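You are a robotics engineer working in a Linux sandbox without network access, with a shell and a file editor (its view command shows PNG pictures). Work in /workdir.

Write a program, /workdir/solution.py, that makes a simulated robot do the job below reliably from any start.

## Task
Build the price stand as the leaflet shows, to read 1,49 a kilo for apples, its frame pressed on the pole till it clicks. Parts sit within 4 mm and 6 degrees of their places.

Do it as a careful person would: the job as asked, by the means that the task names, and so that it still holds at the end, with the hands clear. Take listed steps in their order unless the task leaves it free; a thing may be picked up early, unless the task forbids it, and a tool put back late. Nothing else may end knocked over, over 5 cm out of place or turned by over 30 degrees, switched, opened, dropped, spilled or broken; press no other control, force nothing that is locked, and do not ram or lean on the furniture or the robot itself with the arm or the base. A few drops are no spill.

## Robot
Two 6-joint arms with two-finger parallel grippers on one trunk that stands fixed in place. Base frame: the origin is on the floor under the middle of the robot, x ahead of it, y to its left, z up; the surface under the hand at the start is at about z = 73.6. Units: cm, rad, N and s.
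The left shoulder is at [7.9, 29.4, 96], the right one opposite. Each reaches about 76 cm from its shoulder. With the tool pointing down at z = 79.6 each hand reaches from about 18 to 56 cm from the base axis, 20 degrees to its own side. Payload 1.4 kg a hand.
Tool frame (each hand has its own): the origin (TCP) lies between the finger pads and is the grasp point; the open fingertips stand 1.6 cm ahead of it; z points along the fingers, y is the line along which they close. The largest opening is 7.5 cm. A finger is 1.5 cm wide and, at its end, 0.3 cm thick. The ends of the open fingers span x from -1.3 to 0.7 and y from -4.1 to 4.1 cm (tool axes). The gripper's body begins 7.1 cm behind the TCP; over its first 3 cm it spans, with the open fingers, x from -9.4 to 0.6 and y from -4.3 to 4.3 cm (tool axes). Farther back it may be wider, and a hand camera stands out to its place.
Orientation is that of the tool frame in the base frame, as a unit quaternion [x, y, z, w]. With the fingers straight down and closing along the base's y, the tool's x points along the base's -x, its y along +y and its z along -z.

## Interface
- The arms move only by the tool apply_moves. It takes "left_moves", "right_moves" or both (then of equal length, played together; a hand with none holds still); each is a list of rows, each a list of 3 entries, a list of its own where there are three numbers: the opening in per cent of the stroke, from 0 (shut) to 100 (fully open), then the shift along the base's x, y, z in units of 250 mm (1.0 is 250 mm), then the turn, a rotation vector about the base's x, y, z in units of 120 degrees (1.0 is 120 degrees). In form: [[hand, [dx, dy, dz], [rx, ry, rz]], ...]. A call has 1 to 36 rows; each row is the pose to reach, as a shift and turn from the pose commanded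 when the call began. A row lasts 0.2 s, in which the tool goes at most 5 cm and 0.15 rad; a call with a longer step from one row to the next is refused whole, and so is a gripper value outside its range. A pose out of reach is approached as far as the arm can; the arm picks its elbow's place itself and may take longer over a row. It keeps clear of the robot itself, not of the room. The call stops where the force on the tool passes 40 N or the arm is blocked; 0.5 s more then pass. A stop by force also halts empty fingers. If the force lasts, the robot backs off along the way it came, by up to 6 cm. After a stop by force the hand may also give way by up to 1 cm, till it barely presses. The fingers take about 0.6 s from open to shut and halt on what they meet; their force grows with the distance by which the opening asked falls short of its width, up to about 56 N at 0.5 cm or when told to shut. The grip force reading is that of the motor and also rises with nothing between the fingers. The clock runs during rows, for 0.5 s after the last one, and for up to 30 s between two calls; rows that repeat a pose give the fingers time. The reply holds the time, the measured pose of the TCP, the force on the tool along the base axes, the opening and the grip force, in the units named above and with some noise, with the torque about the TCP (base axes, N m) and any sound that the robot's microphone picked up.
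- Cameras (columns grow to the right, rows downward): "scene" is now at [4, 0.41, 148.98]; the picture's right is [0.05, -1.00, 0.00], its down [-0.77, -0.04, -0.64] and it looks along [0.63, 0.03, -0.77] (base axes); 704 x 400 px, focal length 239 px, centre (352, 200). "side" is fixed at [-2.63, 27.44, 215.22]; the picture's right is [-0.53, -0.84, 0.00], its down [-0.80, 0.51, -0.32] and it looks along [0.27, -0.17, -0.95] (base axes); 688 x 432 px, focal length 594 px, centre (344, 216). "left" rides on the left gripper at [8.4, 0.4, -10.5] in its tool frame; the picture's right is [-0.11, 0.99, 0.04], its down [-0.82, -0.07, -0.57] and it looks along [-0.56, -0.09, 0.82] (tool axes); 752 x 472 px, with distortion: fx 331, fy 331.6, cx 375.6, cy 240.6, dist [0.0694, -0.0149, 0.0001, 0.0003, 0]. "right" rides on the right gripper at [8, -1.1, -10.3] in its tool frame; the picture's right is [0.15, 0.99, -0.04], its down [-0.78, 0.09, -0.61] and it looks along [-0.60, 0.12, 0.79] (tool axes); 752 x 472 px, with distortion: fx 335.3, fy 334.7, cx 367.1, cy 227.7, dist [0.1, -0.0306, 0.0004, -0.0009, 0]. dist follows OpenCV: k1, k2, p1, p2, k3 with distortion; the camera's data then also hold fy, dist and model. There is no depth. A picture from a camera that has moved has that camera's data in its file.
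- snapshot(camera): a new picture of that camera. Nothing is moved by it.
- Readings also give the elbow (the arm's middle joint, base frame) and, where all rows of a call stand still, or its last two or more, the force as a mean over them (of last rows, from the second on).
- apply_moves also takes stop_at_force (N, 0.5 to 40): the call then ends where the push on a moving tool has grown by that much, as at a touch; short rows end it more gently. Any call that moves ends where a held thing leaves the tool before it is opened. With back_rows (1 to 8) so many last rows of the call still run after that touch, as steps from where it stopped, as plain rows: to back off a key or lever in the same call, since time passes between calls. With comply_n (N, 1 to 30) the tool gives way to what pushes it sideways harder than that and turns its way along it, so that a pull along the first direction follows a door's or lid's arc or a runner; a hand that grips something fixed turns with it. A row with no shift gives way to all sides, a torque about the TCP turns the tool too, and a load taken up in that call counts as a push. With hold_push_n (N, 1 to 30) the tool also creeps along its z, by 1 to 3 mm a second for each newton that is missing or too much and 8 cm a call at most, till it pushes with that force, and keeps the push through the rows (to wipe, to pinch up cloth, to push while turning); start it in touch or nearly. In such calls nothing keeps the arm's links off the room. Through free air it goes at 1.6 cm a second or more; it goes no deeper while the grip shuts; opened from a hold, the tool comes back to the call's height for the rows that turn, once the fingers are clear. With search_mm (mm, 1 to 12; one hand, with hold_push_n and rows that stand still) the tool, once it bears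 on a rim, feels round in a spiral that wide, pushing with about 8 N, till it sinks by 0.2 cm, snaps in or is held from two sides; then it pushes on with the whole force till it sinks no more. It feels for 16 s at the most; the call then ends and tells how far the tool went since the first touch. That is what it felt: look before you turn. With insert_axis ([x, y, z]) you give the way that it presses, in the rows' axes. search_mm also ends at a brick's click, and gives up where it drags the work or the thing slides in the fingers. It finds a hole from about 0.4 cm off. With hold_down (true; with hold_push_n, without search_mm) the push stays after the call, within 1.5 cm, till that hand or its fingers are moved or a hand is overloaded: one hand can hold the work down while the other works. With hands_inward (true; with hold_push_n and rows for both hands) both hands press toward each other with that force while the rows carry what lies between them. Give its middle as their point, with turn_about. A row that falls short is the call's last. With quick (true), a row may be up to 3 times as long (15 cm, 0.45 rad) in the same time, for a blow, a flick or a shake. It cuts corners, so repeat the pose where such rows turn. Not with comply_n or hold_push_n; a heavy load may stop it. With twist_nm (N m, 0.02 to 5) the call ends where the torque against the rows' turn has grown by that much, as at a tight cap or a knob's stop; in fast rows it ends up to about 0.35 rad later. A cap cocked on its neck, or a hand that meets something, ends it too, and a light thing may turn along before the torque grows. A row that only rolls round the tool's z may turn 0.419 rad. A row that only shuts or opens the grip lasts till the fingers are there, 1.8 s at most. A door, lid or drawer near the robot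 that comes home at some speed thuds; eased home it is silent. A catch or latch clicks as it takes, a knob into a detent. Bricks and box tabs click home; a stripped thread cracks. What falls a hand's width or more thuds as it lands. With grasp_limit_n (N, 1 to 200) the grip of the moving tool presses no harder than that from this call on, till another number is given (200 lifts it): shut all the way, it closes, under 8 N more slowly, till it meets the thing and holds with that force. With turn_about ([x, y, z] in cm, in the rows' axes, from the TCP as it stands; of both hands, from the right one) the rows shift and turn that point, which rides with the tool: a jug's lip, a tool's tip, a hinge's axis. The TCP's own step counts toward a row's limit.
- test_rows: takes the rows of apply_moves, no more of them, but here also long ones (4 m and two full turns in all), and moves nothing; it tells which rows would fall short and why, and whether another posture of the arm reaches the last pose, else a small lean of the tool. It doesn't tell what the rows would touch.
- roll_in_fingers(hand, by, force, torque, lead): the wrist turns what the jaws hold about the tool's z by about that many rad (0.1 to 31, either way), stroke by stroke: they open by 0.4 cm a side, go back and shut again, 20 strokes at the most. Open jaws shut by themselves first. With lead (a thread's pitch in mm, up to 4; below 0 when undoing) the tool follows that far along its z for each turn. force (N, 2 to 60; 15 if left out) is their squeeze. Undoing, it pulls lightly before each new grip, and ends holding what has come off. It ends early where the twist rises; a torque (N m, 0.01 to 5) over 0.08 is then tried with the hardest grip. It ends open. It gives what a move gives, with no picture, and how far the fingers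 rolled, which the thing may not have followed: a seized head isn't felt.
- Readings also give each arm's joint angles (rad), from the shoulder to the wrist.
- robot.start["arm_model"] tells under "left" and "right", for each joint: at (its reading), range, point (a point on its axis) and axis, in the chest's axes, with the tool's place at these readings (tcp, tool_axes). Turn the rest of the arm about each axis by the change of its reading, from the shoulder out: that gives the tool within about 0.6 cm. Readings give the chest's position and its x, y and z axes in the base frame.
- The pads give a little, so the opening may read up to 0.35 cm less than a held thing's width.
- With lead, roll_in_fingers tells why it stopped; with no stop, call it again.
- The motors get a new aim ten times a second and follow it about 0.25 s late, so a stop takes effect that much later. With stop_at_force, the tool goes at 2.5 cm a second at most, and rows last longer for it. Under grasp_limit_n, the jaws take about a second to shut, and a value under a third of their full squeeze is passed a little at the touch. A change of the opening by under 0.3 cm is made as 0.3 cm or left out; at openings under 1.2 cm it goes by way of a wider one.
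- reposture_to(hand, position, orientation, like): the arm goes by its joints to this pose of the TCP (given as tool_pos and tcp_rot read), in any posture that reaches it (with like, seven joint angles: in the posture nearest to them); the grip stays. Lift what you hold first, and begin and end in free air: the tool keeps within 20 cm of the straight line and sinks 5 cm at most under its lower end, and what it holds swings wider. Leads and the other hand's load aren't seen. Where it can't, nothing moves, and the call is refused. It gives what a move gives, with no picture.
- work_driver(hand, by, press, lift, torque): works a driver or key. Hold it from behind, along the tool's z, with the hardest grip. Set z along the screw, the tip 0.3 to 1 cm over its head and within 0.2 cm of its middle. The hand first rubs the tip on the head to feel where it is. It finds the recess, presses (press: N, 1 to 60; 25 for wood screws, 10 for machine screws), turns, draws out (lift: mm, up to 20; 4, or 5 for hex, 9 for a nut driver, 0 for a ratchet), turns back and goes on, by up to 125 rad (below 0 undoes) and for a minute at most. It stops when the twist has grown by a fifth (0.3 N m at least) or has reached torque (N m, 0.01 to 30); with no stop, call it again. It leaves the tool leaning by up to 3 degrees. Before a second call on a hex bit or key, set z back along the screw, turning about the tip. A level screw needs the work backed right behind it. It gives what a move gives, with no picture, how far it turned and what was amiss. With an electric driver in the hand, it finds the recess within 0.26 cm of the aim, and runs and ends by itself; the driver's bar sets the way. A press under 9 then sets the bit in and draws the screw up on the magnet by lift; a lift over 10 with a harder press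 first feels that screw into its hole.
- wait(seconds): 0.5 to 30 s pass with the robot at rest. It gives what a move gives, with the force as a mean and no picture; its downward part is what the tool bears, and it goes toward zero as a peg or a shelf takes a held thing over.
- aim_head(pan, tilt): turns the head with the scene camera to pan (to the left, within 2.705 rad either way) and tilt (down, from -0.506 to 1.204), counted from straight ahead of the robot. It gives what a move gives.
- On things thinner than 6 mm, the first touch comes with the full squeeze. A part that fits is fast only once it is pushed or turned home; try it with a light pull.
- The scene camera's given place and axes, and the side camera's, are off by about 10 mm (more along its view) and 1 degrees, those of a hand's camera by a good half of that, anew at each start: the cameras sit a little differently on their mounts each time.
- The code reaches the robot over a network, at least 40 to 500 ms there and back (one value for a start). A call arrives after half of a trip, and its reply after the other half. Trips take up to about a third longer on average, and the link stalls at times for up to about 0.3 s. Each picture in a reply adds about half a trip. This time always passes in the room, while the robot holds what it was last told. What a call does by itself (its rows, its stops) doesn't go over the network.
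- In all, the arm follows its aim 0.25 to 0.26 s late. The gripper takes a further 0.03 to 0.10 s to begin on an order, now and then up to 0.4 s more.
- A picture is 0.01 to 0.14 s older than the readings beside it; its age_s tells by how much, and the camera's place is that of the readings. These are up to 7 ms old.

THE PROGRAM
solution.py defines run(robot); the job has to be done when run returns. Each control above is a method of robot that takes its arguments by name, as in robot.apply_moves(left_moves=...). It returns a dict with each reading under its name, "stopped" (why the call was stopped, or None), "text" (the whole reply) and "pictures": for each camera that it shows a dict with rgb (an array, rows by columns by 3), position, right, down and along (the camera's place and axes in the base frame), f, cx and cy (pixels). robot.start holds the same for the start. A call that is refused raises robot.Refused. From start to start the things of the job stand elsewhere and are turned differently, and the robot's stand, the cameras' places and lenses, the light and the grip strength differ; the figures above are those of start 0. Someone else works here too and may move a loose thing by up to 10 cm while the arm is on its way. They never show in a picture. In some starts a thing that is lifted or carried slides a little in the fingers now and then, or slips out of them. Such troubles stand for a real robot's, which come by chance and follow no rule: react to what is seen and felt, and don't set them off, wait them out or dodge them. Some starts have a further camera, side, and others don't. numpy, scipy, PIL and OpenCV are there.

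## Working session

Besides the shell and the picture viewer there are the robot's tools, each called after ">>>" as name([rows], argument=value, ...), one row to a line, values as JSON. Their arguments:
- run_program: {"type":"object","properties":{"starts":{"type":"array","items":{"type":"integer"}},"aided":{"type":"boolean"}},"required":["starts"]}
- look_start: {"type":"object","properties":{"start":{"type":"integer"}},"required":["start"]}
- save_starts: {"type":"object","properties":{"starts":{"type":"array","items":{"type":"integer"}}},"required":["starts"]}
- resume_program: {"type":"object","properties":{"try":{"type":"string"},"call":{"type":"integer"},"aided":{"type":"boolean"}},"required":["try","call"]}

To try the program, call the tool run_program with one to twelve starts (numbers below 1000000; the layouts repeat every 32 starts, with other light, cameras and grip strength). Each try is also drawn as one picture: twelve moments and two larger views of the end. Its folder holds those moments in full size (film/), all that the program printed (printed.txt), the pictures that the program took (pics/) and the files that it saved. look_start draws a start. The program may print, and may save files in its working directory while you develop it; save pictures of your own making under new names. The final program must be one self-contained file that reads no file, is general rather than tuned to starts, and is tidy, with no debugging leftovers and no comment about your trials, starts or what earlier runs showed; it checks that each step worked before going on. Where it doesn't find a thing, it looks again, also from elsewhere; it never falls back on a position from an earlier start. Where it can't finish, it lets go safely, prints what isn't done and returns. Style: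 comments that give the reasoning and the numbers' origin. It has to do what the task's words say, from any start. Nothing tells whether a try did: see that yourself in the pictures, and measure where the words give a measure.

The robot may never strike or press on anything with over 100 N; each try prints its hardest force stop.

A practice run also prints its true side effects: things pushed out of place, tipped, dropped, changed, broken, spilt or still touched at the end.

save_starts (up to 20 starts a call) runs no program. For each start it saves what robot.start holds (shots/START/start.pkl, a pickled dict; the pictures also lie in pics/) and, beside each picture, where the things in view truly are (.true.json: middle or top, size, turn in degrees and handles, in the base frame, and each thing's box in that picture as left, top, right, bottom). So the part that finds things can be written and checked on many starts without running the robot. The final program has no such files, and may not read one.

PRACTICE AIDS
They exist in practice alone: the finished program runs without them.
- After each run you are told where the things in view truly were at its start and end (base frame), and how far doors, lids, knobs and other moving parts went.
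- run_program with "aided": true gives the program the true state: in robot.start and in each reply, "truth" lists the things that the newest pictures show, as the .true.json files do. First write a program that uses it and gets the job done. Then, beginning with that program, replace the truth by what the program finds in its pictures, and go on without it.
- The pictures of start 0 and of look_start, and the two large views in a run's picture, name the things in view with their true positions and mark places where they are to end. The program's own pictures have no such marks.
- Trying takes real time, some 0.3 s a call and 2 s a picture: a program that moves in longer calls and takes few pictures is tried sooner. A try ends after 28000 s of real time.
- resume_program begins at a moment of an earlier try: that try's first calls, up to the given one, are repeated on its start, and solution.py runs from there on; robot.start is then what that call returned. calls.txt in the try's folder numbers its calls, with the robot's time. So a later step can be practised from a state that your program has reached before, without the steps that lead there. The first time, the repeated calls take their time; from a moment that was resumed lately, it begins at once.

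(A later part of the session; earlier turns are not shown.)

```bash
cd /workdir && cat src/g_hands.py
```

```text
# ------------------------------------------------------------------ grasping

class Grasps:
    """All the ways to hold a kind of part, as arrays: the tool's pose in the
    part's axes, a lean that the part is given first, the width between the pads,
    the opening to come with, the side to come from in the tool's axes, whether the
    fingertips go down to the ground, and a cost."""

    def __init__(self, world, kind):
        # The wide card can turn between the pads. So it is held near its middle and
        # with the middle of the pads, which is 0.5 cm beside the TCP.
        rows, card = [], kind == "card"

        def add(points, axes, pitches, width, cost, depth=0.0, leans=(np.eye(4),), spare=2.6, plumb=False, low=False):
            for point, roll, pitch in itertools.product(points, (0, np.pi), rad(pitches)):
                tool = world.at(*point) @ axes @ rz(roll) @ ry(pitch) @ shift(0.5 * card, 0, -depth)
                for lean in leans:
                    opening = min(width * world.scale + spare + 2 * norm(apply(lean, point) - point), STROKE)
                    rows.append((tool, lean, width * world.scale, opening, apply(ry(-pitch * plumb), -UP), low,
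                                 cost + pitch ** 2 + 0.1 * abs(point[0]) * card))

        across, behind, before = rz(np.pi / 2) @ DOWN, rx(np.pi / 2) @ rz(np.pi / 2), rx(-np.pi / 2) @ rz(np.pi / 2)
        if kind == "foot":
            for axes in (DOWN, across):
                add([(0, 0, 2.3)], axes, range(-50, 51, 10), 2.594, 0, depth=0.6)
        if kind == "pole":
            for axes in (DOWN, across):
                add([(0, 0, 5.8)], axes, range(-90, 91, 15), 1.4, 0, leans=rz(rad([-12, 0, 12])))
            for axes in rz(np.arange(4) * np.pi / 2) @ behind:      # with the very tips, if it lies
                add([(0, 0, 1.5), (0, 0, 4.5), (0, 0, 6)], axes, range(-45, 46, 15), 1.4, 5, depth=1, spare=1.8, low=True)
        if kind == "frame":
            # By its faces over the socket, to mount it; across its height or by
            # the socket, to lift it off the table.
            add([(0, -0.07, 5.3)], DOWN, range(-20, 21, 10), 2.02, 0)
            for y, cost in ((1.0, 1), (1.4, 2)):
                add([(x, y, 4.7) for x in (-7, -5.5, 5.5, 7)], rx(np.pi / 2), range(-50, 51, 10), 5.4, cost, spare=1.7)
            add([(0, 0.1, 0.9)], behind, range(-60, 61, 10), 2.18, 4, depth=1.1, plumb=True)
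            add([(0, 0.45, 0.7), (0, 0.4, 0.2)], behind, range(-54, 55, 3), 2.18, 5, depth=1.1, plumb=True,
                leans=ry(rad([-12, 0, 12])))
            add([(0, -0.2, 0.8)], before, range(-60, 61, 10), 2.18, 4, depth=1.1, plumb=True)
        if kind == "tile":
            add([(0, 0, 5.0)], DOWN, range(-40, 41, 10), 0.4, 0, depth=0.6, leans=rx(rad([-6, 0, 6])))
            add([(0, 0, 5.0)], across, range(-50, 51, 10), 4.0, 4, depth=0.8, spare=1.8)
            # If it has fallen: by its faces from the side, or flat by its edges.
            add([(0, 0, 1.5)], DOWN, (-110, -90, -70, 70, 90, 110), 0.4, 4, depth=1.5)
            for axes in (behind, before):
                add([(0, 0, 1.5), (0, 0, 2.7)], axes, range(-30, 31, 10), 4.0, 6, depth=1.5, spare=1.4, low=True)
                add([(x, 0, 2.9) for x in (-1.2, 0, 1.2)], axes @ rz(np.pi / 2), range(-30, 31, 10), 5.8, 7,
                    depth=1.5, spare=1.4, low=True)
        if card:
            # By its top or a side; and by its bottom, on its way from one hand to the other and back.
            tilts = rx(rad(range(-8, 9, 4)))
            add([(x, 0, 10.5) for x in (-7.5, -4, 0, 4, 7.5)], DOWN, range(-90, 91, 15), 0.4, 0, leans=tilts)
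            add([(-7.5, 0, 8), (7.5, 0, 8)], DOWN, (-90, -75, -60, 60, 75, 90), 0.4, 1, leans=tilts)
            add([(x, 0, 1.5) for x in (-6, 0, 6)], np.eye(4), range(-60, 61, 30), 0.4, 1)
            # If it stands square to an outstretched arm, it is turned a little together with its board.
            tilts, yaws = grid(rad([-6, 0, 6]), rad([-15, -8, 8, 15]))
            add([(0, 0, 10.5)], DOWN, (-60, -45, 45, 60), 0.4, 0.5, leans=rz(yaws) @ rx(tilts), spare=4.5)
        self.tool, self.lean, self.width, self.opening, self.away, self.low, self.cost = map(np.array, zip(*rows))
        self.cost = self.cost + 20 * apart(self.lean, np.eye(4))[1]
        self.lift = LIFT[kind] + 2.5 * self.low
        self.play = 1.3 * card      # two hands on the card see it edge-on, and so not how far apart they are

    def back(self, distance=6):
        """The shifts to where the tool waits; at 6 cm its fingertips are 3 cm or
        more from the part."""
        return pose(p=distance * self.away)

    def lifts(self, part):
        """The ways up for a part at that pose: along itself, if it stands in a holder."""
        return self.lift[:, None] * (UP if lying(part) else (part @ self.lean)[:, :3, 2])


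# How far a part is lifted to get clear, and how far above its seat it may be let go.
LIFT = {"foot": 4, "pole": 3.5, "frame": 3, "tile": 4, "card": 5.5}
DROP = {"foot": 0, "pole": 0, "frame": 0, "tile": 2, "card": 0}
HOVER = shift(0, 0, 2.5)    # a part before its way in: more than the readings may be off
BACK = shift(0, 0, -5)      # the tool after it has let go
# How well the open hand has to sit: along the pads it matters little.
SNUG = vec(0.3, 0.1, 0.2, 0.02, 0.04, 0.02)
WEIGHT = {"foot": 10.5, "frame": 1.6, "card": 1.0}     # N, as the arms feel it; the rest weighs next to nothing
HANDOVER = 4                # cost of changing hands
MEETING = (26, -14, 94), (48, 14, 110)      # corners of the space in which that is done


class Hands(Survey):
    """Picking parts up and passing them from hand to hand."""

    def pick_costs(self, arm, name, grasps):
        """The cost of taking a part with each grasp. Open or shut, the fingers may
        meet nothing else, save that the tips of a low grasp touch the ground."""
        part, giver = self.place(name), self.holder(name)
        tools = part @ grasps.lean @ grasps.tool
        ways = [tools, tools @ grasps.back(3), tools @ grasps.back()] + [pose(p=grasps.lifts(part)) @ tools] * (not giver)
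        strains = [self.strain(arm, shift(0, 0, 0.8 * grasps.low) @ way, grasps.opening, alone=not giver) for way in ways]
        fingers = np.hstack([arm.hand(tools, width)[:, 7:] for width in (grasps.opening, grasps.width)])
        fingers[..., 2] = np.maximum(fingers[..., 2].T, fingers[..., 2].min(1) + 0.8 * grasps.low).T
        free = self.world.room(fingers, without=[name]) > 0
        if giver:
            free &= self.leeway(giver, inv(giver.in_hand), giver.width, grasps) > 0.2
        return np.where(free, grasps.cost + np.max(strains, axis=0), np.inf)

    def put_costs(self, arm, name, tools, widths, goals):
        """The cost of putting a part down with each grasp, for each goal. A tile is
        only firm enough for that when held from its top."""
        before, costs = self.place(name), []
        saved, arm.held, arm.other.held = (arm.held, arm.other.held), None, None
        for goal in goals:
            self.world.move(name, goal @ self.world.at(0, 0, DROP[kind_of(name)]))
            low, high = self.world.poses[name] @ tools, goal @ HOVER @ JOINTS[name].poses(self.world.scale)[0] @ tools
            costs.append(np.max([self.strain(arm, way, widths + 1.4) for way in (high, low, low @ BACK)], axis=0))
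            if name == "frame":
                # The push that clicks aims 5 cm lower and 3 cm nearer, and the robot refuses an aim in its own body.
                costs[-1] -= 3 * np.minimum(self.world.room(arm.hand(shift(-3, 0, -5) @ low, widths), self.world.poses), 0)
        arm.held, arm.other.held = saved
        self.world.move(name, before)
        return np.where((kind_of(name) == "tile") & (tools[:, 2, 2] > -0.57), np.inf, costs)

    def leeway(self, giver, grasp, width, grasps):
        """The gap between a hand that holds a part and the other one, for each of
        the latter's grasps: as that comes, as both hold, and as the first lets go."""
        gaps = []
        for ours, theirs in ((width, grasps.opening), (width, grasps.width), (min(width + 2.5, STROKE), grasps.width)):
            a, b = giver.hand(grasp, ours), giver.other.hand(grasps.tool, theirs)
            gaps += [gap_between(a, b) - grasps.play, gap_between(a[:7], b[:, :7]) - 3.5]
        return np.where(grasps.lean[:, :3, :3].trace(0, 1, 2) == 3, np.min(gaps, axis=0), 0)

    def onward_costs(self, name, grasps, goals, relay=False):
        """For each arm and grasp, the cost of putting the part at a goal or, with
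        `relay`, of holding it while the other hand takes a grasp that can."""
        puts = {arm: self.put_costs(arm, name, grasps.tool, grasps.width, goals).min(0) for arm in self.arms}
        costs = dict(puts)
        for arm in self.arms * relay:
            theirs = puts[arm.other] + grasps.cost + 2 * HANDOVER
            for j in np.argsort(theirs)[:12]:
                apart_enough = self.leeway(arm.other, grasps.tool[j], grasps.width[j], grasps) > 0.7
                costs[arm] = np.minimum(costs[arm], np.where(apart_enough, theirs[j], np.inf))
        return costs

    def meeting(self, giver, name, grasp, width, grasps, costs):
        """Joint angles at which the giver can hold a part out, in the air between
        the arms, so that the other hand gets it by a grasp of low cost. Poses are
        drawn at random, and then ever more closely round the best ones."""
        taker, load, gap = giver.other, self.world.balls(name, inv(grasp)), self.leeway(giver, grasp, width, grasps)
        costs = np.where(gap > 0.5, costs + grasps.cost, np.inf)
        if np.isinf(costs.min()):
            return None
        j = self.rng.choice(np.flatnonzero(costs < costs.min() + 5), 3000)
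        turns, spots = Rotation.from_quat(self.rng.normal(size=(3000, 4))), self.rng.uniform(*MEETING, (3000, 3))
        for spread in (0.3, 0.2, 0.1, 0):
            parts = pose(turns.as_matrix(), spots)
            takes = parts @ grasps.tool[j]
            (q, _, theirs, waiting), slacks = zip(giver.joints(parts @ grasp), giver.joints(parts @ grasp @ BACK),
                                                  taker.joints(takes), taker.joints(takes @ grasps.back()[j]))
            a, b = giver.balls(q, 6, load[::4]), taker.balls(theirs, STROKE)[:, :16]
            ease = np.min([np.min(slacks, axis=0) - 2, 3 * gap[j], 3 * arm_gap(a[:, :16], b) - 1], axis=0)
            best = np.argsort(-ease)[:200]
            rooms = [self.room(arm, angles[best], STROKE, [name], True) for arm, angles in ((giver, q), (taker, theirs), (taker, waiting))]
            rooms += [self.world.room(a[best], [name]) - 1, arm_gap(a[best], taker.balls(waiting[best], STROKE)[:, :16]) + 1]
            ease = np.minimum(ease[best], 3 * np.min(rooms, axis=0) - 4.5)
            best = best[np.argsort(costs[j[best]] + 8 / np.maximum(ease, 0.1) - 99 * np.minimum(ease, 0))[:30]]
            j, noise = np.repeat(j[best], 20), self.rng.normal(0, spread, (2, 600, 3))
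            turns = Rotation.from_rotvec(noise[0]) * turns[np.repeat(best, 20)]
            spots = np.clip(spots[np.repeat(best, 20)] + 15 * noise[1], *MEETING)
        return q[best[0]] if ease.max() > 0 else None

    def plan(self, name, grasps, goals, relay=False, tries=80):
        """The best way to take a part as (cost, arm, number of the grasp), or None."""
        puts = self.onward_costs(name, grasps, goals)
        onward = self.onward_costs(name, grasps, goals, relay) if relay else puts
        giver, options = self.holder(name), []
        for arm in self.arms:
            if arm is not giver:
                picks, theirs = self.pick_costs(arm, name, grasps), onward[arm.other]
                picks += 0.2 * norm(arm.joints(self.place(name) @ grasps.tool @ grasps.back())[0] - arm.q, axis=1)
                options += [(cost, arm, i, None) for i, cost in enumerate(picks + (onward if giver else puts)[arm])]
                if not giver:
                    options += [(cost, arm, i, theirs) for i, cost in enumerate(picks + HANDOVER + theirs.min())]
        for n, (cost, arm, i, theirs) in enumerate(sorted(options, key=lambda option: option[0])):
            if np.isinf(cost):
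                break
            if theirs is None or n < tries and self.meeting(arm, name, grasps.tool[i], grasps.width[i], grasps, theirs) is not None:
                return cost, arm, i
        return None

    def fetch(self, name, goals):
        """Gets a part into a hand that can put it at one of the goals."""
        grasps = Grasps(self.world, kind_of(name))

        def choose():
            for relay, self.daring in itertools.product((False, True), (0, 0.5, 1)):
                plan = self.plan(name, grasps, goals, relay)
                if plan:
                    return plan[1:]
            raise Trouble(f"no hand can reach the {name}")

        arm = self.holder(name) or self.take(name, grasps, choose)
        for passes in range(2):
            holds = np.array([inv(arm.in_hand)] + [arm.grasp] * passes)
            if np.isfinite(self.put_costs(arm, name, holds, vec(arm.width), goals).min()):
                break
            for relay in (False, True):
                theirs = self.onward_costs(name, grasps, goals, relay)[arm.other]
                q = self.meeting(arm, name, inv(arm.in_hand), arm.width, grasps, theirs)
                if q is not None:
                    break
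            else:
                raise Trouble(f"the {name} can't change hands")
            self.go(arm, q)
            self.look([arm], [name], [name])
            arm = self.take(name, grasps, choose)
        self.park(arm.other)
        return arm

    def take(self, name, grasps, choose):
        """Grasps a part by sight and gets it clear of what held it. The grasp is
        chosen anew after the first look, which shows what the arm can truly reach."""
        marks, giver = self.world.company(name), self.holder(name)
        if marks == [name] and not giver and name not in WEIGHT:    # too small to show alone where the camera is
            marks += [n for plate in PLATES for n in self.world.family(plate)]
        for _ in range(4):
            arm, i = choose()
            grasp, eyes = grasps.lean[i] @ grasps.tool[i], [arm, giver] if giver else [arm]
            arm.opening, far, near = grasps.opening[i], grasp @ grasps.back()[i], grasp @ grasps.back(3.5)[i]
            distance, angle = apart(arm.tool, self.place(name) @ far)
            if distance < 3 and angle < 0.25 and arm.doubt < 0.25:
                break
            if not giver:
                self.park(arm.other)
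            self.reach(arm, self.place(name) @ far)
            self.look(eyes, marks, [name])
        arm.line(self.place(name) @ far, self.place(name) @ near)
        self.look(eyes, marks, [name])
        arm.settle(self.place(name) @ near, 2 * SNUG)
        low = grasps.low[i] and not giver       # then the hand is aimed from 1 cm over the ground
        arm.line(shift(0, 0, low) @ self.place(name) @ grasp, step=0.7)
        self.look(eyes, marks, [name])
        arm.settle(shift(0, 0, low) @ self.place(name) @ grasp, SNUG)
        part, way_up = self.place(name) @ grasps.lean[i], grasps.lifts(self.place(name))[i]
        if low:
            arm.trace([self.place(name) @ grasp], 0.3)
            arm.press(3)
        arm.grip(0)
        if not max(grasps.width[i] - 0.55, 0.03) < arm.width < grasps.width[i] + 0.35:
            arm.grip(grasps.opening[i])
            raise Trouble(f"the fingers didn't close on the {name} as they should")
        if name == "card" and "board" in marks:
            self.world.move("board", self.world.level(part @ inv(self.place(name)) @ self.place("board")))
        arm.held, arm.grasp, arm.in_hand = name, grasps.tool[i], inv(arm.tool) @ part
        arm.in_hand, arm.heard, arm.firm = arm.squared(), "", arm.width
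        self.world.rests[name], arm.load = (arm.side, GRIPPED, None), WEIGHT.get(name, 0) * self.world.scale ** 3
        if giver:
            self.release(giver, 2.5)
            self.look([arm], [name], [name])
        else:
            self.lift(arm, marks, way_up)
        return arm

    def lift(self, arm, marks, way):
        """Lifts a grasped part. If it doesn't come up alone, it is set down again."""
        name, before = arm.held, arm.tool
        others = [n for n in marks if n != name]
        arm.trace([shift(*way) @ before], 0.6)
        if not (self.sees([arm], [name] + others, [name]) or others and self.sees([arm], others)):
            arm.trace([before], 0.6)
            self.world.settle(name, self.place(name))
            self.release(arm, 2)
            raise Trouble(f"the {name} didn't come up as it should")
        if kind_of(name) == "tile" and lying(self.place(name)):     # only now is its top plain to see
            self.figure({arm.side: arm.view}, arm.side, name)
            change = inv(arm.tool @ arm.in_hand) @ self.world.poses[name]
            arm.in_hand, arm.grasp = arm.in_hand @ change, inv(change) @ arm.grasp

    def release(self, arm, by):
        """Opens the fingers by so much and draws the hand back."""
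        arm.load = 0
        arm.grip(0)     # takes the strain off the joints first, or the hand would jump
        arm.held = None
        arm.grip(arm.width + by)
        arm.line(arm.tool @ BACK, step=0.8)
```

```bash
cd /workdir && cat src/f_survey.py
```

```text
# ------------------------------------------------------------ finding things

def ramp(x, a, b):
    return np.clip((x - a) / (b - a), 0, 1)


def tints(view, camera, table):
    """Soft masks of the things' colours. They are judged by log ratios against
    the table's own colour, which cancels the light's and the camera's cast."""
    x, y = grid(range(22, 60, 2), range(-44, 45, 2))
    local = apply(inv(camera), np.c_[x, y, np.full(len(x), table)])
    pixels = view.project(local[local[:, 2] > 1])
    colours = np.array(sorted(view.sample(view.rgb, pixels[None, view.usable(pixels)])[0].astype(float), key=sum))
    # Things and fingers cover up to half of these points, and all are darker.
    top = np.median(colours[int(0.6 * len(colours)):], axis=0)
    r, g, b = np.log((cv2.GaussianBlur(view.rgb, (0, 0), 0.8) + 4.0) / (top + 4)).astype(np.float32).transpose(2, 0, 1)
    light, neutral = (r + g + b) / 3, ramp(np.maximum(abs(r - g), g - b), 0.25, 0.12)
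    return {"dark": neutral * ramp(light, -0.35, -0.6), "pale": neutral * ramp(light, -0.9, -0.6),
            "grey": neutral * ramp(b - r, 0.04, 0.11) * ramp(light, -0.7, -0.45),
            "wood": ramp(r - b, 0.1, 0.22) * ramp(r - g, -0.1, 0),
            "yellow": ramp((r - b) * (1 + 0.6 * ramp(g, -0.2, -0.05)), 0.55, 0.85),      # paler where the light falls on it
            "green": ramp(g - r, 0.08, 0.2) * ramp(g - b, -0.1, 0), "red": r - g, "light": light,
            "print": ramp(cv2.GaussianBlur(neutral * abs(light - cv2.GaussianBlur(light, (0, 0), 3)), (0, 0), 5), 0.02, 0.08)}


def find_brink(view, camera, table):
    """The table's near edge as x at y = 0 and a slope: the farthest line along most
    of which the top gives way to something darker, be it the robot's platform."""
    light, y = tints(view, camera, table)["light"], np.arange(-30, 31)
    lines = np.transpose(grid(np.arange(15, 40, 0.25), np.arange(-0.25, 0.25, 0.01)))
    x = lines[:, :1] + lines[:, 1:] * y
    top, beyond = (view.sample(light, view.project(apply(inv(camera), shift(x + dx, y, table)[..., :3, 3]))) for dx in (0.6, -0.3))
    share = np.mean((top > -0.25) & (beyond < top - 0.1), axis=1)
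    return lines[np.argmax(share + 0.3 * lines[:, 0] * (share > min(0.65, 0.8 * share.max())))]


# What a thing shows from afar: one or two rectangles as tint, middle and half sides.
PATCHES = {
    "foot": [("dark", (0, 0, 0.8), (6.5, 6.5, 0))],
    "board": [("wood", (0, 0, 1), (13.5, 6, 0)), ("green", (*CARD_HOLDER, 8), (9, 0, 4))],
    "rack": [("wood", (0, 0, 1), (10.5, 6, 0)), *[("yellow", (*slot, 4.9), (2, 0, 1.9)) for slot in SLOTS]],
    "leaflet": [("print", (0, 0, 14), (21, 0, 14))],
    "frame": [("grey", (0, 0, 4.7), (9.45, 0, 2.7)), ("grey", (0, 0, 1), (1, 0, 1))],
    "pole": [("dark", (0, 0, 7.8), (0.5, 0, 0.8)), ("pale", (0, 0, 4.5), (0.7, 0, 2.5))],
    "tile": [("yellow", (0, 0, 2.9), (2, 0, 2.9))],
    "card": [("green", (0, 0, 6.25), (9, 0, 6.25))],
}
# How it can rest: its turns about x and its own z in degrees, and its origin's height.
STANCES = {"foot": [(0, 0, 0)], "board": [(0, 0, 0)], "rack": [(0, 0, 0)], "leaflet": [(-19, 0, 0)],
           "frame": [(90, 0, 1.3), (-90, 0, 1.3)], "pole": [(0, 0, 0), (90, 0, 0.7)],
           "tile": [(0, 0, 0), (90, 0, 0.2)], "card": [(0, 0, 0), (90, 0, 0.2)]}
# A tile that was dropped may also lean on a slot's wall or stand on its side.
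FALLEN = [(65, 0, 0.2), (90, 32, 1.2), (90, 90, 2)]
# Where to look first for the parts that have a holder.
HOLDERS = {"card": ("board", CARD_HOLDER), "pole": ("board", POLE_HOLDER),
           **{f"tile {k + 1}": ("rack", slot) for k, slot in enumerate(SLOTS)}}
# Into how many equal turns about z its shape falls.
SYMMETRY = {"foot": 4, "pole": 4, "rack": 2, "tile": 2, "card": 2}
# The tiles' red figures as far as they show above the rack, in cells of 2.5 by 3 mm.
FIGURES = dict(zip(("one", "four", "nine", "kilo", "six", "seven"), np.reshape([c == "#" for c in "".join("""
    .......... .......... .......... .......... .......... ..........
    ...##..... ...#####.. ...####... ....##.... ..######.. .########.
    .####..... ...#####.. ..######.. ...###.... ..#######. .########.
    .####..... ...#####.. .###..###. ...###.... .###..###. .....####.
    ..###..... ..######.. .###..###. ....##.... .###...... .....###..
    ..###..... ..##.###.. .###..###. .......... .###...... .....###..
    ..###..... ..##.###.. .###..###. .......... .#######.. ....###...
    ..###..... .###.###.. .########. .......... .########. ....###...
    ..###..... .##..###.. ..#######. ..#....... .###..###. ...####...
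    ..###..... .##..###.. ......###. ..##.###.. .###..###. ...###....
    ..###..... .########. ......###. ..##.###.. .###..###. ...###....
    ..###..##. .########. .###..###. ..##.#.#.. ..##..##.. ..####....
    """.split())], (12, 6, 10)).swapaxes(0, 1).reshape(6, -1)))
ANYWHERE = 62, (48, 0)      # radius and middle of the table's part within reach


class Survey(Rig):
    """Finding things by their colours first and then by their edges."""

    def paint(self, fit, v, name):
        """A function that rates poses of a thing by the colours in a view. Where
        known things or the fingers may hide it, the colour counts half."""
        world, view, camera = self.world, fit.views[v], fit.poses[v]
        masks, kind = tints(view, camera, world.table), kind_of(name)
        covered, taken = 1 - view.free, np.zeros_like(view.free)
        corners = [(taken, apply(arm.tool, piece * [1, s, 1])) for arm in self.arms if arm.side == v
                   for piece in finger_corners(arm.width) + [HAND_CORNERS] for s in (1, -1)]
        for other in set(world.poses) - {name}:
            alike = PATCHES[kind_of(other)][0][0] == PATCHES[kind][0][0] or other == "leaflet"
            corners += [(taken if alike else covered, apply(world.poses[other], np.transpose(grid(*box.reshape(3, 2)))))
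                        for box in np.array(BOXES[kind_of(other)])[:, :6] * world.size(other)]
        for image, points in corners:
            cv2.fillConvexPoly(image, cv2.convexHull(view.project(apply(inv(camera), points)).astype(np.int32)), 1)

        def look_up(mask, poses, points):
            pixels = view.project(apply(inv(camera) @ poses, points * world.size(name)))
            x, y = np.moveaxis(np.clip(pixels + 0.5, 0, [view.width - 1, view.height - 1]).astype(int), -1, 0)
            return mask[y, x].mean(-1)

        def rate(poses, middle_only=False):
            scores = []
            for tint, middle, half in PATCHES[kind]:
                plain = masks[tint] * (1 - taken) * view.free
                if middle_only:
                    return look_up(plain, poses, middle + np.transpose(grid(*[np.unique([-h, 0, h]) * 0.6 for h in half])))
                steps = np.transpose(grid(*[np.linspace(-1, 1, 5 if h > 2 or not scores else 3) if h else [0] for h in half]))
                rim = steps[abs(steps).max(1) == 1] * (half + min(0.3 + 0.1 * max(half), 1.3) * np.ones(3))
                scores.append(look_up(np.maximum(plain, 0.5 * (covered | taken)), poses, middle + 0.85 * steps * half)
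                              - 0.6 * look_up(plain, poses, middle + rim))
            return 0.6 * scores[0] + 0.4 * np.mean(scores[1:] or scores, axis=0)

        return rate

    def guesses(self, fit, v, name, around, radius):
        """The likeliest distinct poses of a thing within a radius, by colour."""
        world, kind, rate = self.world, kind_of(name), self.paint(fit, v, name)
        step = 0.4 if kind in ("pole", "tile") else 1
        x, y = grid(*[np.arange(c - radius, c + radius, step) for c in around[:2]])
        spots = shift(x, y, world.table)[(x > 17) & (np.hypot(x - around[0], y - around[1]) < radius)]
        if len(STANCES[kind]) > 1:
            spots[:, 2, 3] = world.ground(spots[:, :3, 3])
        chosen, corners = [], np.transpose(grid(*world.hull(name)[0].reshape(3, 2))) + UP
        for angle, roll, height in STANCES[kind] + FALLEN * (kind == "tile" and name in JOINTS):
            stance = world.at(0, 0, height) @ rx(rad(angle)) @ rz(rad(roll))
            stance = shift(*-apply(stance, world.size(name) * vec(*PATCHES[kind][0][1]))[:2], 0) @ stance
            share = rate(spots @ rz(-np.pi / 2) @ stance, True)
            likely = spots[np.argsort(-share)[:np.clip(np.sum(share > 0.2), 1, 1500)]]
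            yaws = rad(np.arange(0, 360 / (SYMMETRY.get(kind, 1) if angle == 0 else 1), 7.5))
            yaws = yaws[np.sin(yaws) < -0.5] if kind == "leaflet" else yaws     # it is read from the front
            poses = (likely[:, None] @ rz(yaws) @ stance).reshape(-1, 4, 4)
            score, points = rate(poses), apply(poses, corners)
            if kind == "pole" and angle:    # its shaft may have the table's colour, so edges have to tell how it lies
                best, shape = np.argsort(-score)[:4000], world.shape(name)
                score[best] += fit.views[v].support(inv(fit.poses[v]) @ poses[best], shape.points, shape.tangents).mean(1)
            for _ in range(6 // len(STANCES[kind])):
                i = np.argmax(score)
                chosen.append(poses[i])
                score[norm(points - points[i], axis=2).max(1) < 4 * step] = 0
        return chosen, rate

    def seek(self, views, v, name, radius, around=None):
        """Looks for a thing by its colour in one of the views and fits its edges in
        all of them. A thing that is found is put into the world."""
        world, kind, found = self.world, kind_of(name), []
        fit = self.scene([], views, without=world.family(name), margin=0.1)
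        guesses, rate = self.guesses(fit, v, name, world.middle(name) if around is None else around, radius)
        rates = [rate] + [self.paint(fit, "scene", name) for other in views if v != other == "scene"]
        before = world.poses.get(name)
        for M in guesses + [before] * (before is not None):
            if rate(M[None])[0] < 0.3:
                continue
            twins = M @ rz(2 * np.pi * np.arange(4) / SYMMETRY.get(kind, 1))
            M, fit.ties = twins[np.argmin(apart(twins, rz(-np.pi / 2) if before is None else before)[1])], []
            fit.add_body(name, world.shape(name), M)
            for rider in world.family(name)[1:]:
                fit.add_body(rider, world.shape(rider), M @ inv(before) @ world.poses[rider], on=name)
            fit.tie("base", name, (1, 0.5, 1, 0.07, 0.12, 0.07) if lying(M) else (1, 1, 0.1, 0.02, 0.02, 0.15))
            for camera in views:
                fit.tie("base", camera, READING / 50)
            fit.solve((4, 3, 2))
            M = best_of(fit, [{}] + [{name: other} for other in self.alternatives(fit, name, 2)], (3, 2)).poses[name]
            colour, (edges, count) = np.mean([rate(M[None])[0] for rate in rates]), fit.quality()
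            self.note(name, M, colour, edges)
            shows = max(rate(M[None], True)[0] for rate in rates) > 0.15
            if shows and colour > 0.3 and edges > 0.2 and colour + edges > 0.8:
                # Edges tell less if few show or if they are seen from afar. And most
                # likely a part is still where it was thought to be.
                trust = (0.7 if v == "scene" else 1.5) * count / (count + 10)
                moved = 0 if before is None or name in PLATES else np.minimum(apart(M, before), 1).sum()
                found.append((colour + trust * edges - 0.12 * moved, M))
        if found:
            # One view tells the distance poorly, but nothing lies under the table.
            M = max(found, key=lambda hit: hit[0])[1]
            sight, sunk = (fit.poses[v] - M)[:3, 3], world.table - world.balls(name, M, 0)[:, 2].min()
            world.settle(name, shift(*max(sunk - 0.1, 0) * sight / sight[2]) @ M if lying(M) else M)
        return bool(found)

    def note(self, *a):
        pass

    def overview(self, pan=0.1):
        """A picture of the whole table from the head."""
        self.robot.aim_head(pan=pan, tilt=0.95)
        picture = self.robot.snapshot(camera="scene")["pictures"]["scene"]
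        self.head = camera_pose(picture)
        return {"scene": View(picture)}

    def merge(self, views, names):
        """Fits things and cameras together. Pictures leave the size and the place
        of the whole open; those follow from where the cameras and the table
        should be."""
        for _ in range(4):
            old, fit = self.world, self.scene(names, views).solve((5, 3, 2))
            read = {"scene": self.head, **{arm.side: forward(arm.side, arm.q) @ arm.mount for arm in self.arms}}
            rows = [vec(0, 0, 1, old.table, TABLE) / 0.6, vec(0, 0, 0, 1, 1) / 0.06]
            for v in views:
                rows += list(np.c_[np.eye(3), fit.poses[v][:3, 3], read[v][:3, 3]] / (1.5 if v == "scene" else vec([0.8], [0.8], [0.4])))
            *offset, growth = np.linalg.lstsq(np.array(rows)[:, :4], np.array(rows)[:, 4], rcond=None)[0]
            poses = {n: pose(M[:3, :3], growth * M[:3, 3] + offset) for n, M in fit.poses.items()}
            self.world = World(old.scale * growth, growth * old.table + offset[2], old.poses, old.rests)
            self.world.update({name: poses[name] for name in names})
            self.head_error = inv(self.head) @ poses["scene"]
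            for arm in self.arms:
                if arm.side in views:
                    arm.seen_at(poses[arm.side], True)

    def close_up(self, name, spot, direction):
        """A picture of the spot where a part is sought, by the nearer hand that gets
        there, from about that direction. The plates show where its camera truly is."""
        for arm in sorted(self.arms, key=lambda arm: norm(SHOULDER[arm.side] - spot)):
            self.park(arm.other)
            if self.face(arm, spot + 3 * np.r_[np.eye(3), -np.eye(3)[:2]], lambda u: 3 * u @ unit(direction), (20, 25, 30), [name]):
                with contextlib.suppress(Trouble):
                    self.look([arm], PLATES)
                return {arm.side: arm.view}, arm.side
        raise Trouble("no hand gets to look there")

    def figure(self, views, v, name):
        """Reads a tile or the card and turns its pose the right way round. Gives
        the figure, "apples" or "back", or None where the view is too poor."""
        world, view, camera = self.world, views[v], self.scene([], views).poses[v]
        masks = tints(view, camera, world.table)
        squarely = unit(world.middle(name) - camera[:3, 3]) @ world.poses[name][:3, 1]
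        M = world.poses[name] @ rz(np.pi * (squarely < 0))
        ways = [M] + [M @ turn([0, np.pi, 0], world.shape(name).middle)] * int(lying(M))     # lying, it has no up

        def sample(tint, way, x, z):
            points = np.stack(np.atleast_2d(x, 0 * x - 0.2, z), axis=-1) * world.scale
            return view.sample(masks[tint] * view.free, view.project(apply(inv(camera) @ way, points)))

        if abs(squarely) < 0.25:
            return None
        if name == "card":
            # The front is green between the apples and the words, the back white.
            green = sample("green", M, *grid(np.arange(-8, 8.5), np.arange(7, 12.1, 0.5))).mean()
            label = "apples" if green > 0.3 else "back" if green < 0.1 else None
        else:
            z, x = grid(5.15 - 0.3 * np.arange(12), 0.25 * np.arange(-4.5, 5))
            dx, dz = grid(*[np.linspace(-0.3, 0.3, 7)] * 2)
            reds = [sample("red", way, x + dx[:, None], z + dz[:, None]) for way in ways]
            # Print varies by over 0.15, and the right figure correlates by over 0.8.
            # A back only has a small dark mark near its top.
            if np.median(reds[0].std(1)) < 0.08:
                least, spot = 0, grid(np.arange(-1, 1, 0.1), np.arange(3.6, 5.2, 0.1))
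                readings = [(np.ptp(sample("light", way, *spot)), "back", k) for k, way in enumerate(ways)]
            else:
                # A nine that has fallen is not to be taken for the six.
                least, readings = 0.72, [(np.corrcoef(cells, red)[0, 1:].max(), label, k) for k, red in enumerate(reds)
                                         for label, cells in FIGURES.items() if (label, name) != ("six", "tile nine") or not lying(M)]
            (second, _, _), (best, label, k) = sorted([(-1, "", 0)] + readings)[-2:]
            plain = np.mean([sample(tint, M, x, z) for tint in ("yellow", "wood")]) > 0.72     # a gleam pales it
            if best < max(least, second + 0.1) or not (plain or best > 0.85 and label != "back"):
                return None
            M = ways[k]
        world.poses[name] = M @ rz(np.pi * (label == "back"))
        return label

    def read_tiles(self, views, v):
        """Names the tiles after their figures. One that is turned away is looked
        at from behind, unless it is the only one left."""
        world = self.world
        labels = {name: None for name in world.poses if kind_of(name) == "tile"}
        for attempt in range(6):
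            for name in labels:
                if labels[name] not in FIGURES:
                    labels[name] = self.figure(views, v, name) or labels[name]
            twice = {label for label in FIGURES if list(labels.values()).count(label) > 1}
            labels = {name: None if label in twice else label for name, label in labels.items()}
            unread = sorted((name for name in labels if labels[name] not in FIGURES), key=lambda n: world.middle(n)[0])
            left = set(FIGURES) - set(labels.values())
            if len(left) == len(unread) == 1 and labels[unread[0]]:
                labels[unread.pop()] = left.pop()
            if not unread or not any("tile " + label in JOINTS for label in left):
                break
            name = unread[attempt % len(unread)]
            views, v = self.close_up(name, world.middle(name) + 2 * UP, world.poses[name][:3, :3] @ [self.rng.normal(0, 0.2), -1, 0.6])
            self.seek(views, v, name, 3)
        for name, label in labels.items():
            if label in FIGURES:
                world.poses["tile " + label], world.rests["tile " + label] = world.poses.pop(name), world.rests.pop(name)
        for name in set(JOINTS) - set(world.poses) - {"frame"}:
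            raise Trouble(f"the {name} can't be told from the others")

    def find(self, name, spot):
        """Looks for a part round a spot with the hands, from a new side each time.
        A tile is only taken for the right one by its figure, unless it lies on it."""
        world, direction = self.world, vec(-0.7, 0, 1)
        for attempt in range(1, 6):
            views, v = self.close_up(name, spot, direction)
            direction = apply(rz(2.0 * attempt), [-0.7, 0, 1])
            if not self.seek(views, v, name, 16, spot):
                continue
            if kind_of(name) not in ("tile", "card") or name not in JOINTS:
                return
            label, M = self.figure(views, v, name), world.poses[name]
            if f"tile {label}" == name or label == "apples" or label == "back" and (name == "card" or lying(M)):
                return
            if label in FIGURES:
                world.settle("tile " + label, M)
            elif attempt % 2:
                spot, direction = world.middle(name), 0.6 * UP - M[:3, 1] if abs(M[2, 1]) < 0.6 else direction + 2 * UP
        raise Trouble(f"the {name} can't be found")

    def survey(self, attempt):
        """Finds everything: roughly from the head, then closely with both hands."""
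        self.world, self.head_error = World(1.0, TABLE), np.eye(4)
        for arm in self.arms:
            arm.forget()
            self.park(arm)
            self.calibrate(arm)
        views = self.overview(0.1 + 0.25 * attempt * (-1) ** attempt)
        self.find_plates(views)
        for name in ("leaflet", "frame"):
            self.seek(views, "scene", name, *ANYWHERE)
        eyes = dict(zip(sorted(("board", "rack"), key=lambda n: -self.world.middle(n)[1]), self.arms))
        for plate, arm in eyes.items():
            M = self.world.poses[plate]
            front = unit(UP - M[:3, 1] * np.sign(M[0, 1]))
            if not self.face(arm, apply(M, np.transpose(grid([-7, 7], [-4, 4], [4.5]))), lambda u: 3 * u @ front,
                             (29, 33), self.world.poses):
                raise Trouble(f"no hand gets to look at the {plate}")
            self.look([arm], [plate], [plate])
            views[arm.side] = arm.view
        self.find_parts(views, eyes)
        self.brink = find_brink(views["scene"], self.head @ self.head_error, self.world.table)

    def find_plates(self, views):
        """Finds the foot, the board and the rack in the head's picture. The foot's
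        plain outline gives the things' size first. The parts are put into their
        holders, as a first guess."""
        for name in PLATES:
            if not self.seek(views, "scene", name, *ANYWHERE):
                raise Trouble(f"the {name} can't be found")
            if name == "foot":
                self.merge(views, [name])
            for part, (plate, spot) in HOLDERS.items():
                if plate == name:
                    self.world.settle(part, self.world.poses[plate] @ self.world.at(*spot, 1))
            self.seek(views, "scene", name, 5)
        self.merge(views, list(self.world.poses))

    def find_parts(self, views, eyes):
        """Finds the parts in the head's picture and in those of the hand that looks
        at their plate, and tells their fronts from their backs."""
        others, head = [name for name in ("leaflet", "frame") if name in self.world.poses], self.head @ self.head_error
        self.merge(views, PLATES)
        for name in others:
            self.world.move(name, self.head @ self.head_error @ inv(head) @ self.world.poses[name])
            self.seek(views, "scene", name, 6)
        for name, (plate, _) in HOLDERS.items():
            if not any(self.seek(views, eyes[plate].side, name, radius) for radius in (3.5 if plate == "rack" else 7, 16)):
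                self.find(name, self.world.middle(name))
        if not self.figure(views, eyes["board"].side, "card"):
            self.find("card", self.world.middle("card"))
        self.read_tiles(views, eyes["rack"].side)
        if "frame" not in others:       # only the card can hide it from the head
            self.find("frame", self.world.middle("card") + [10, 0, 0])
```

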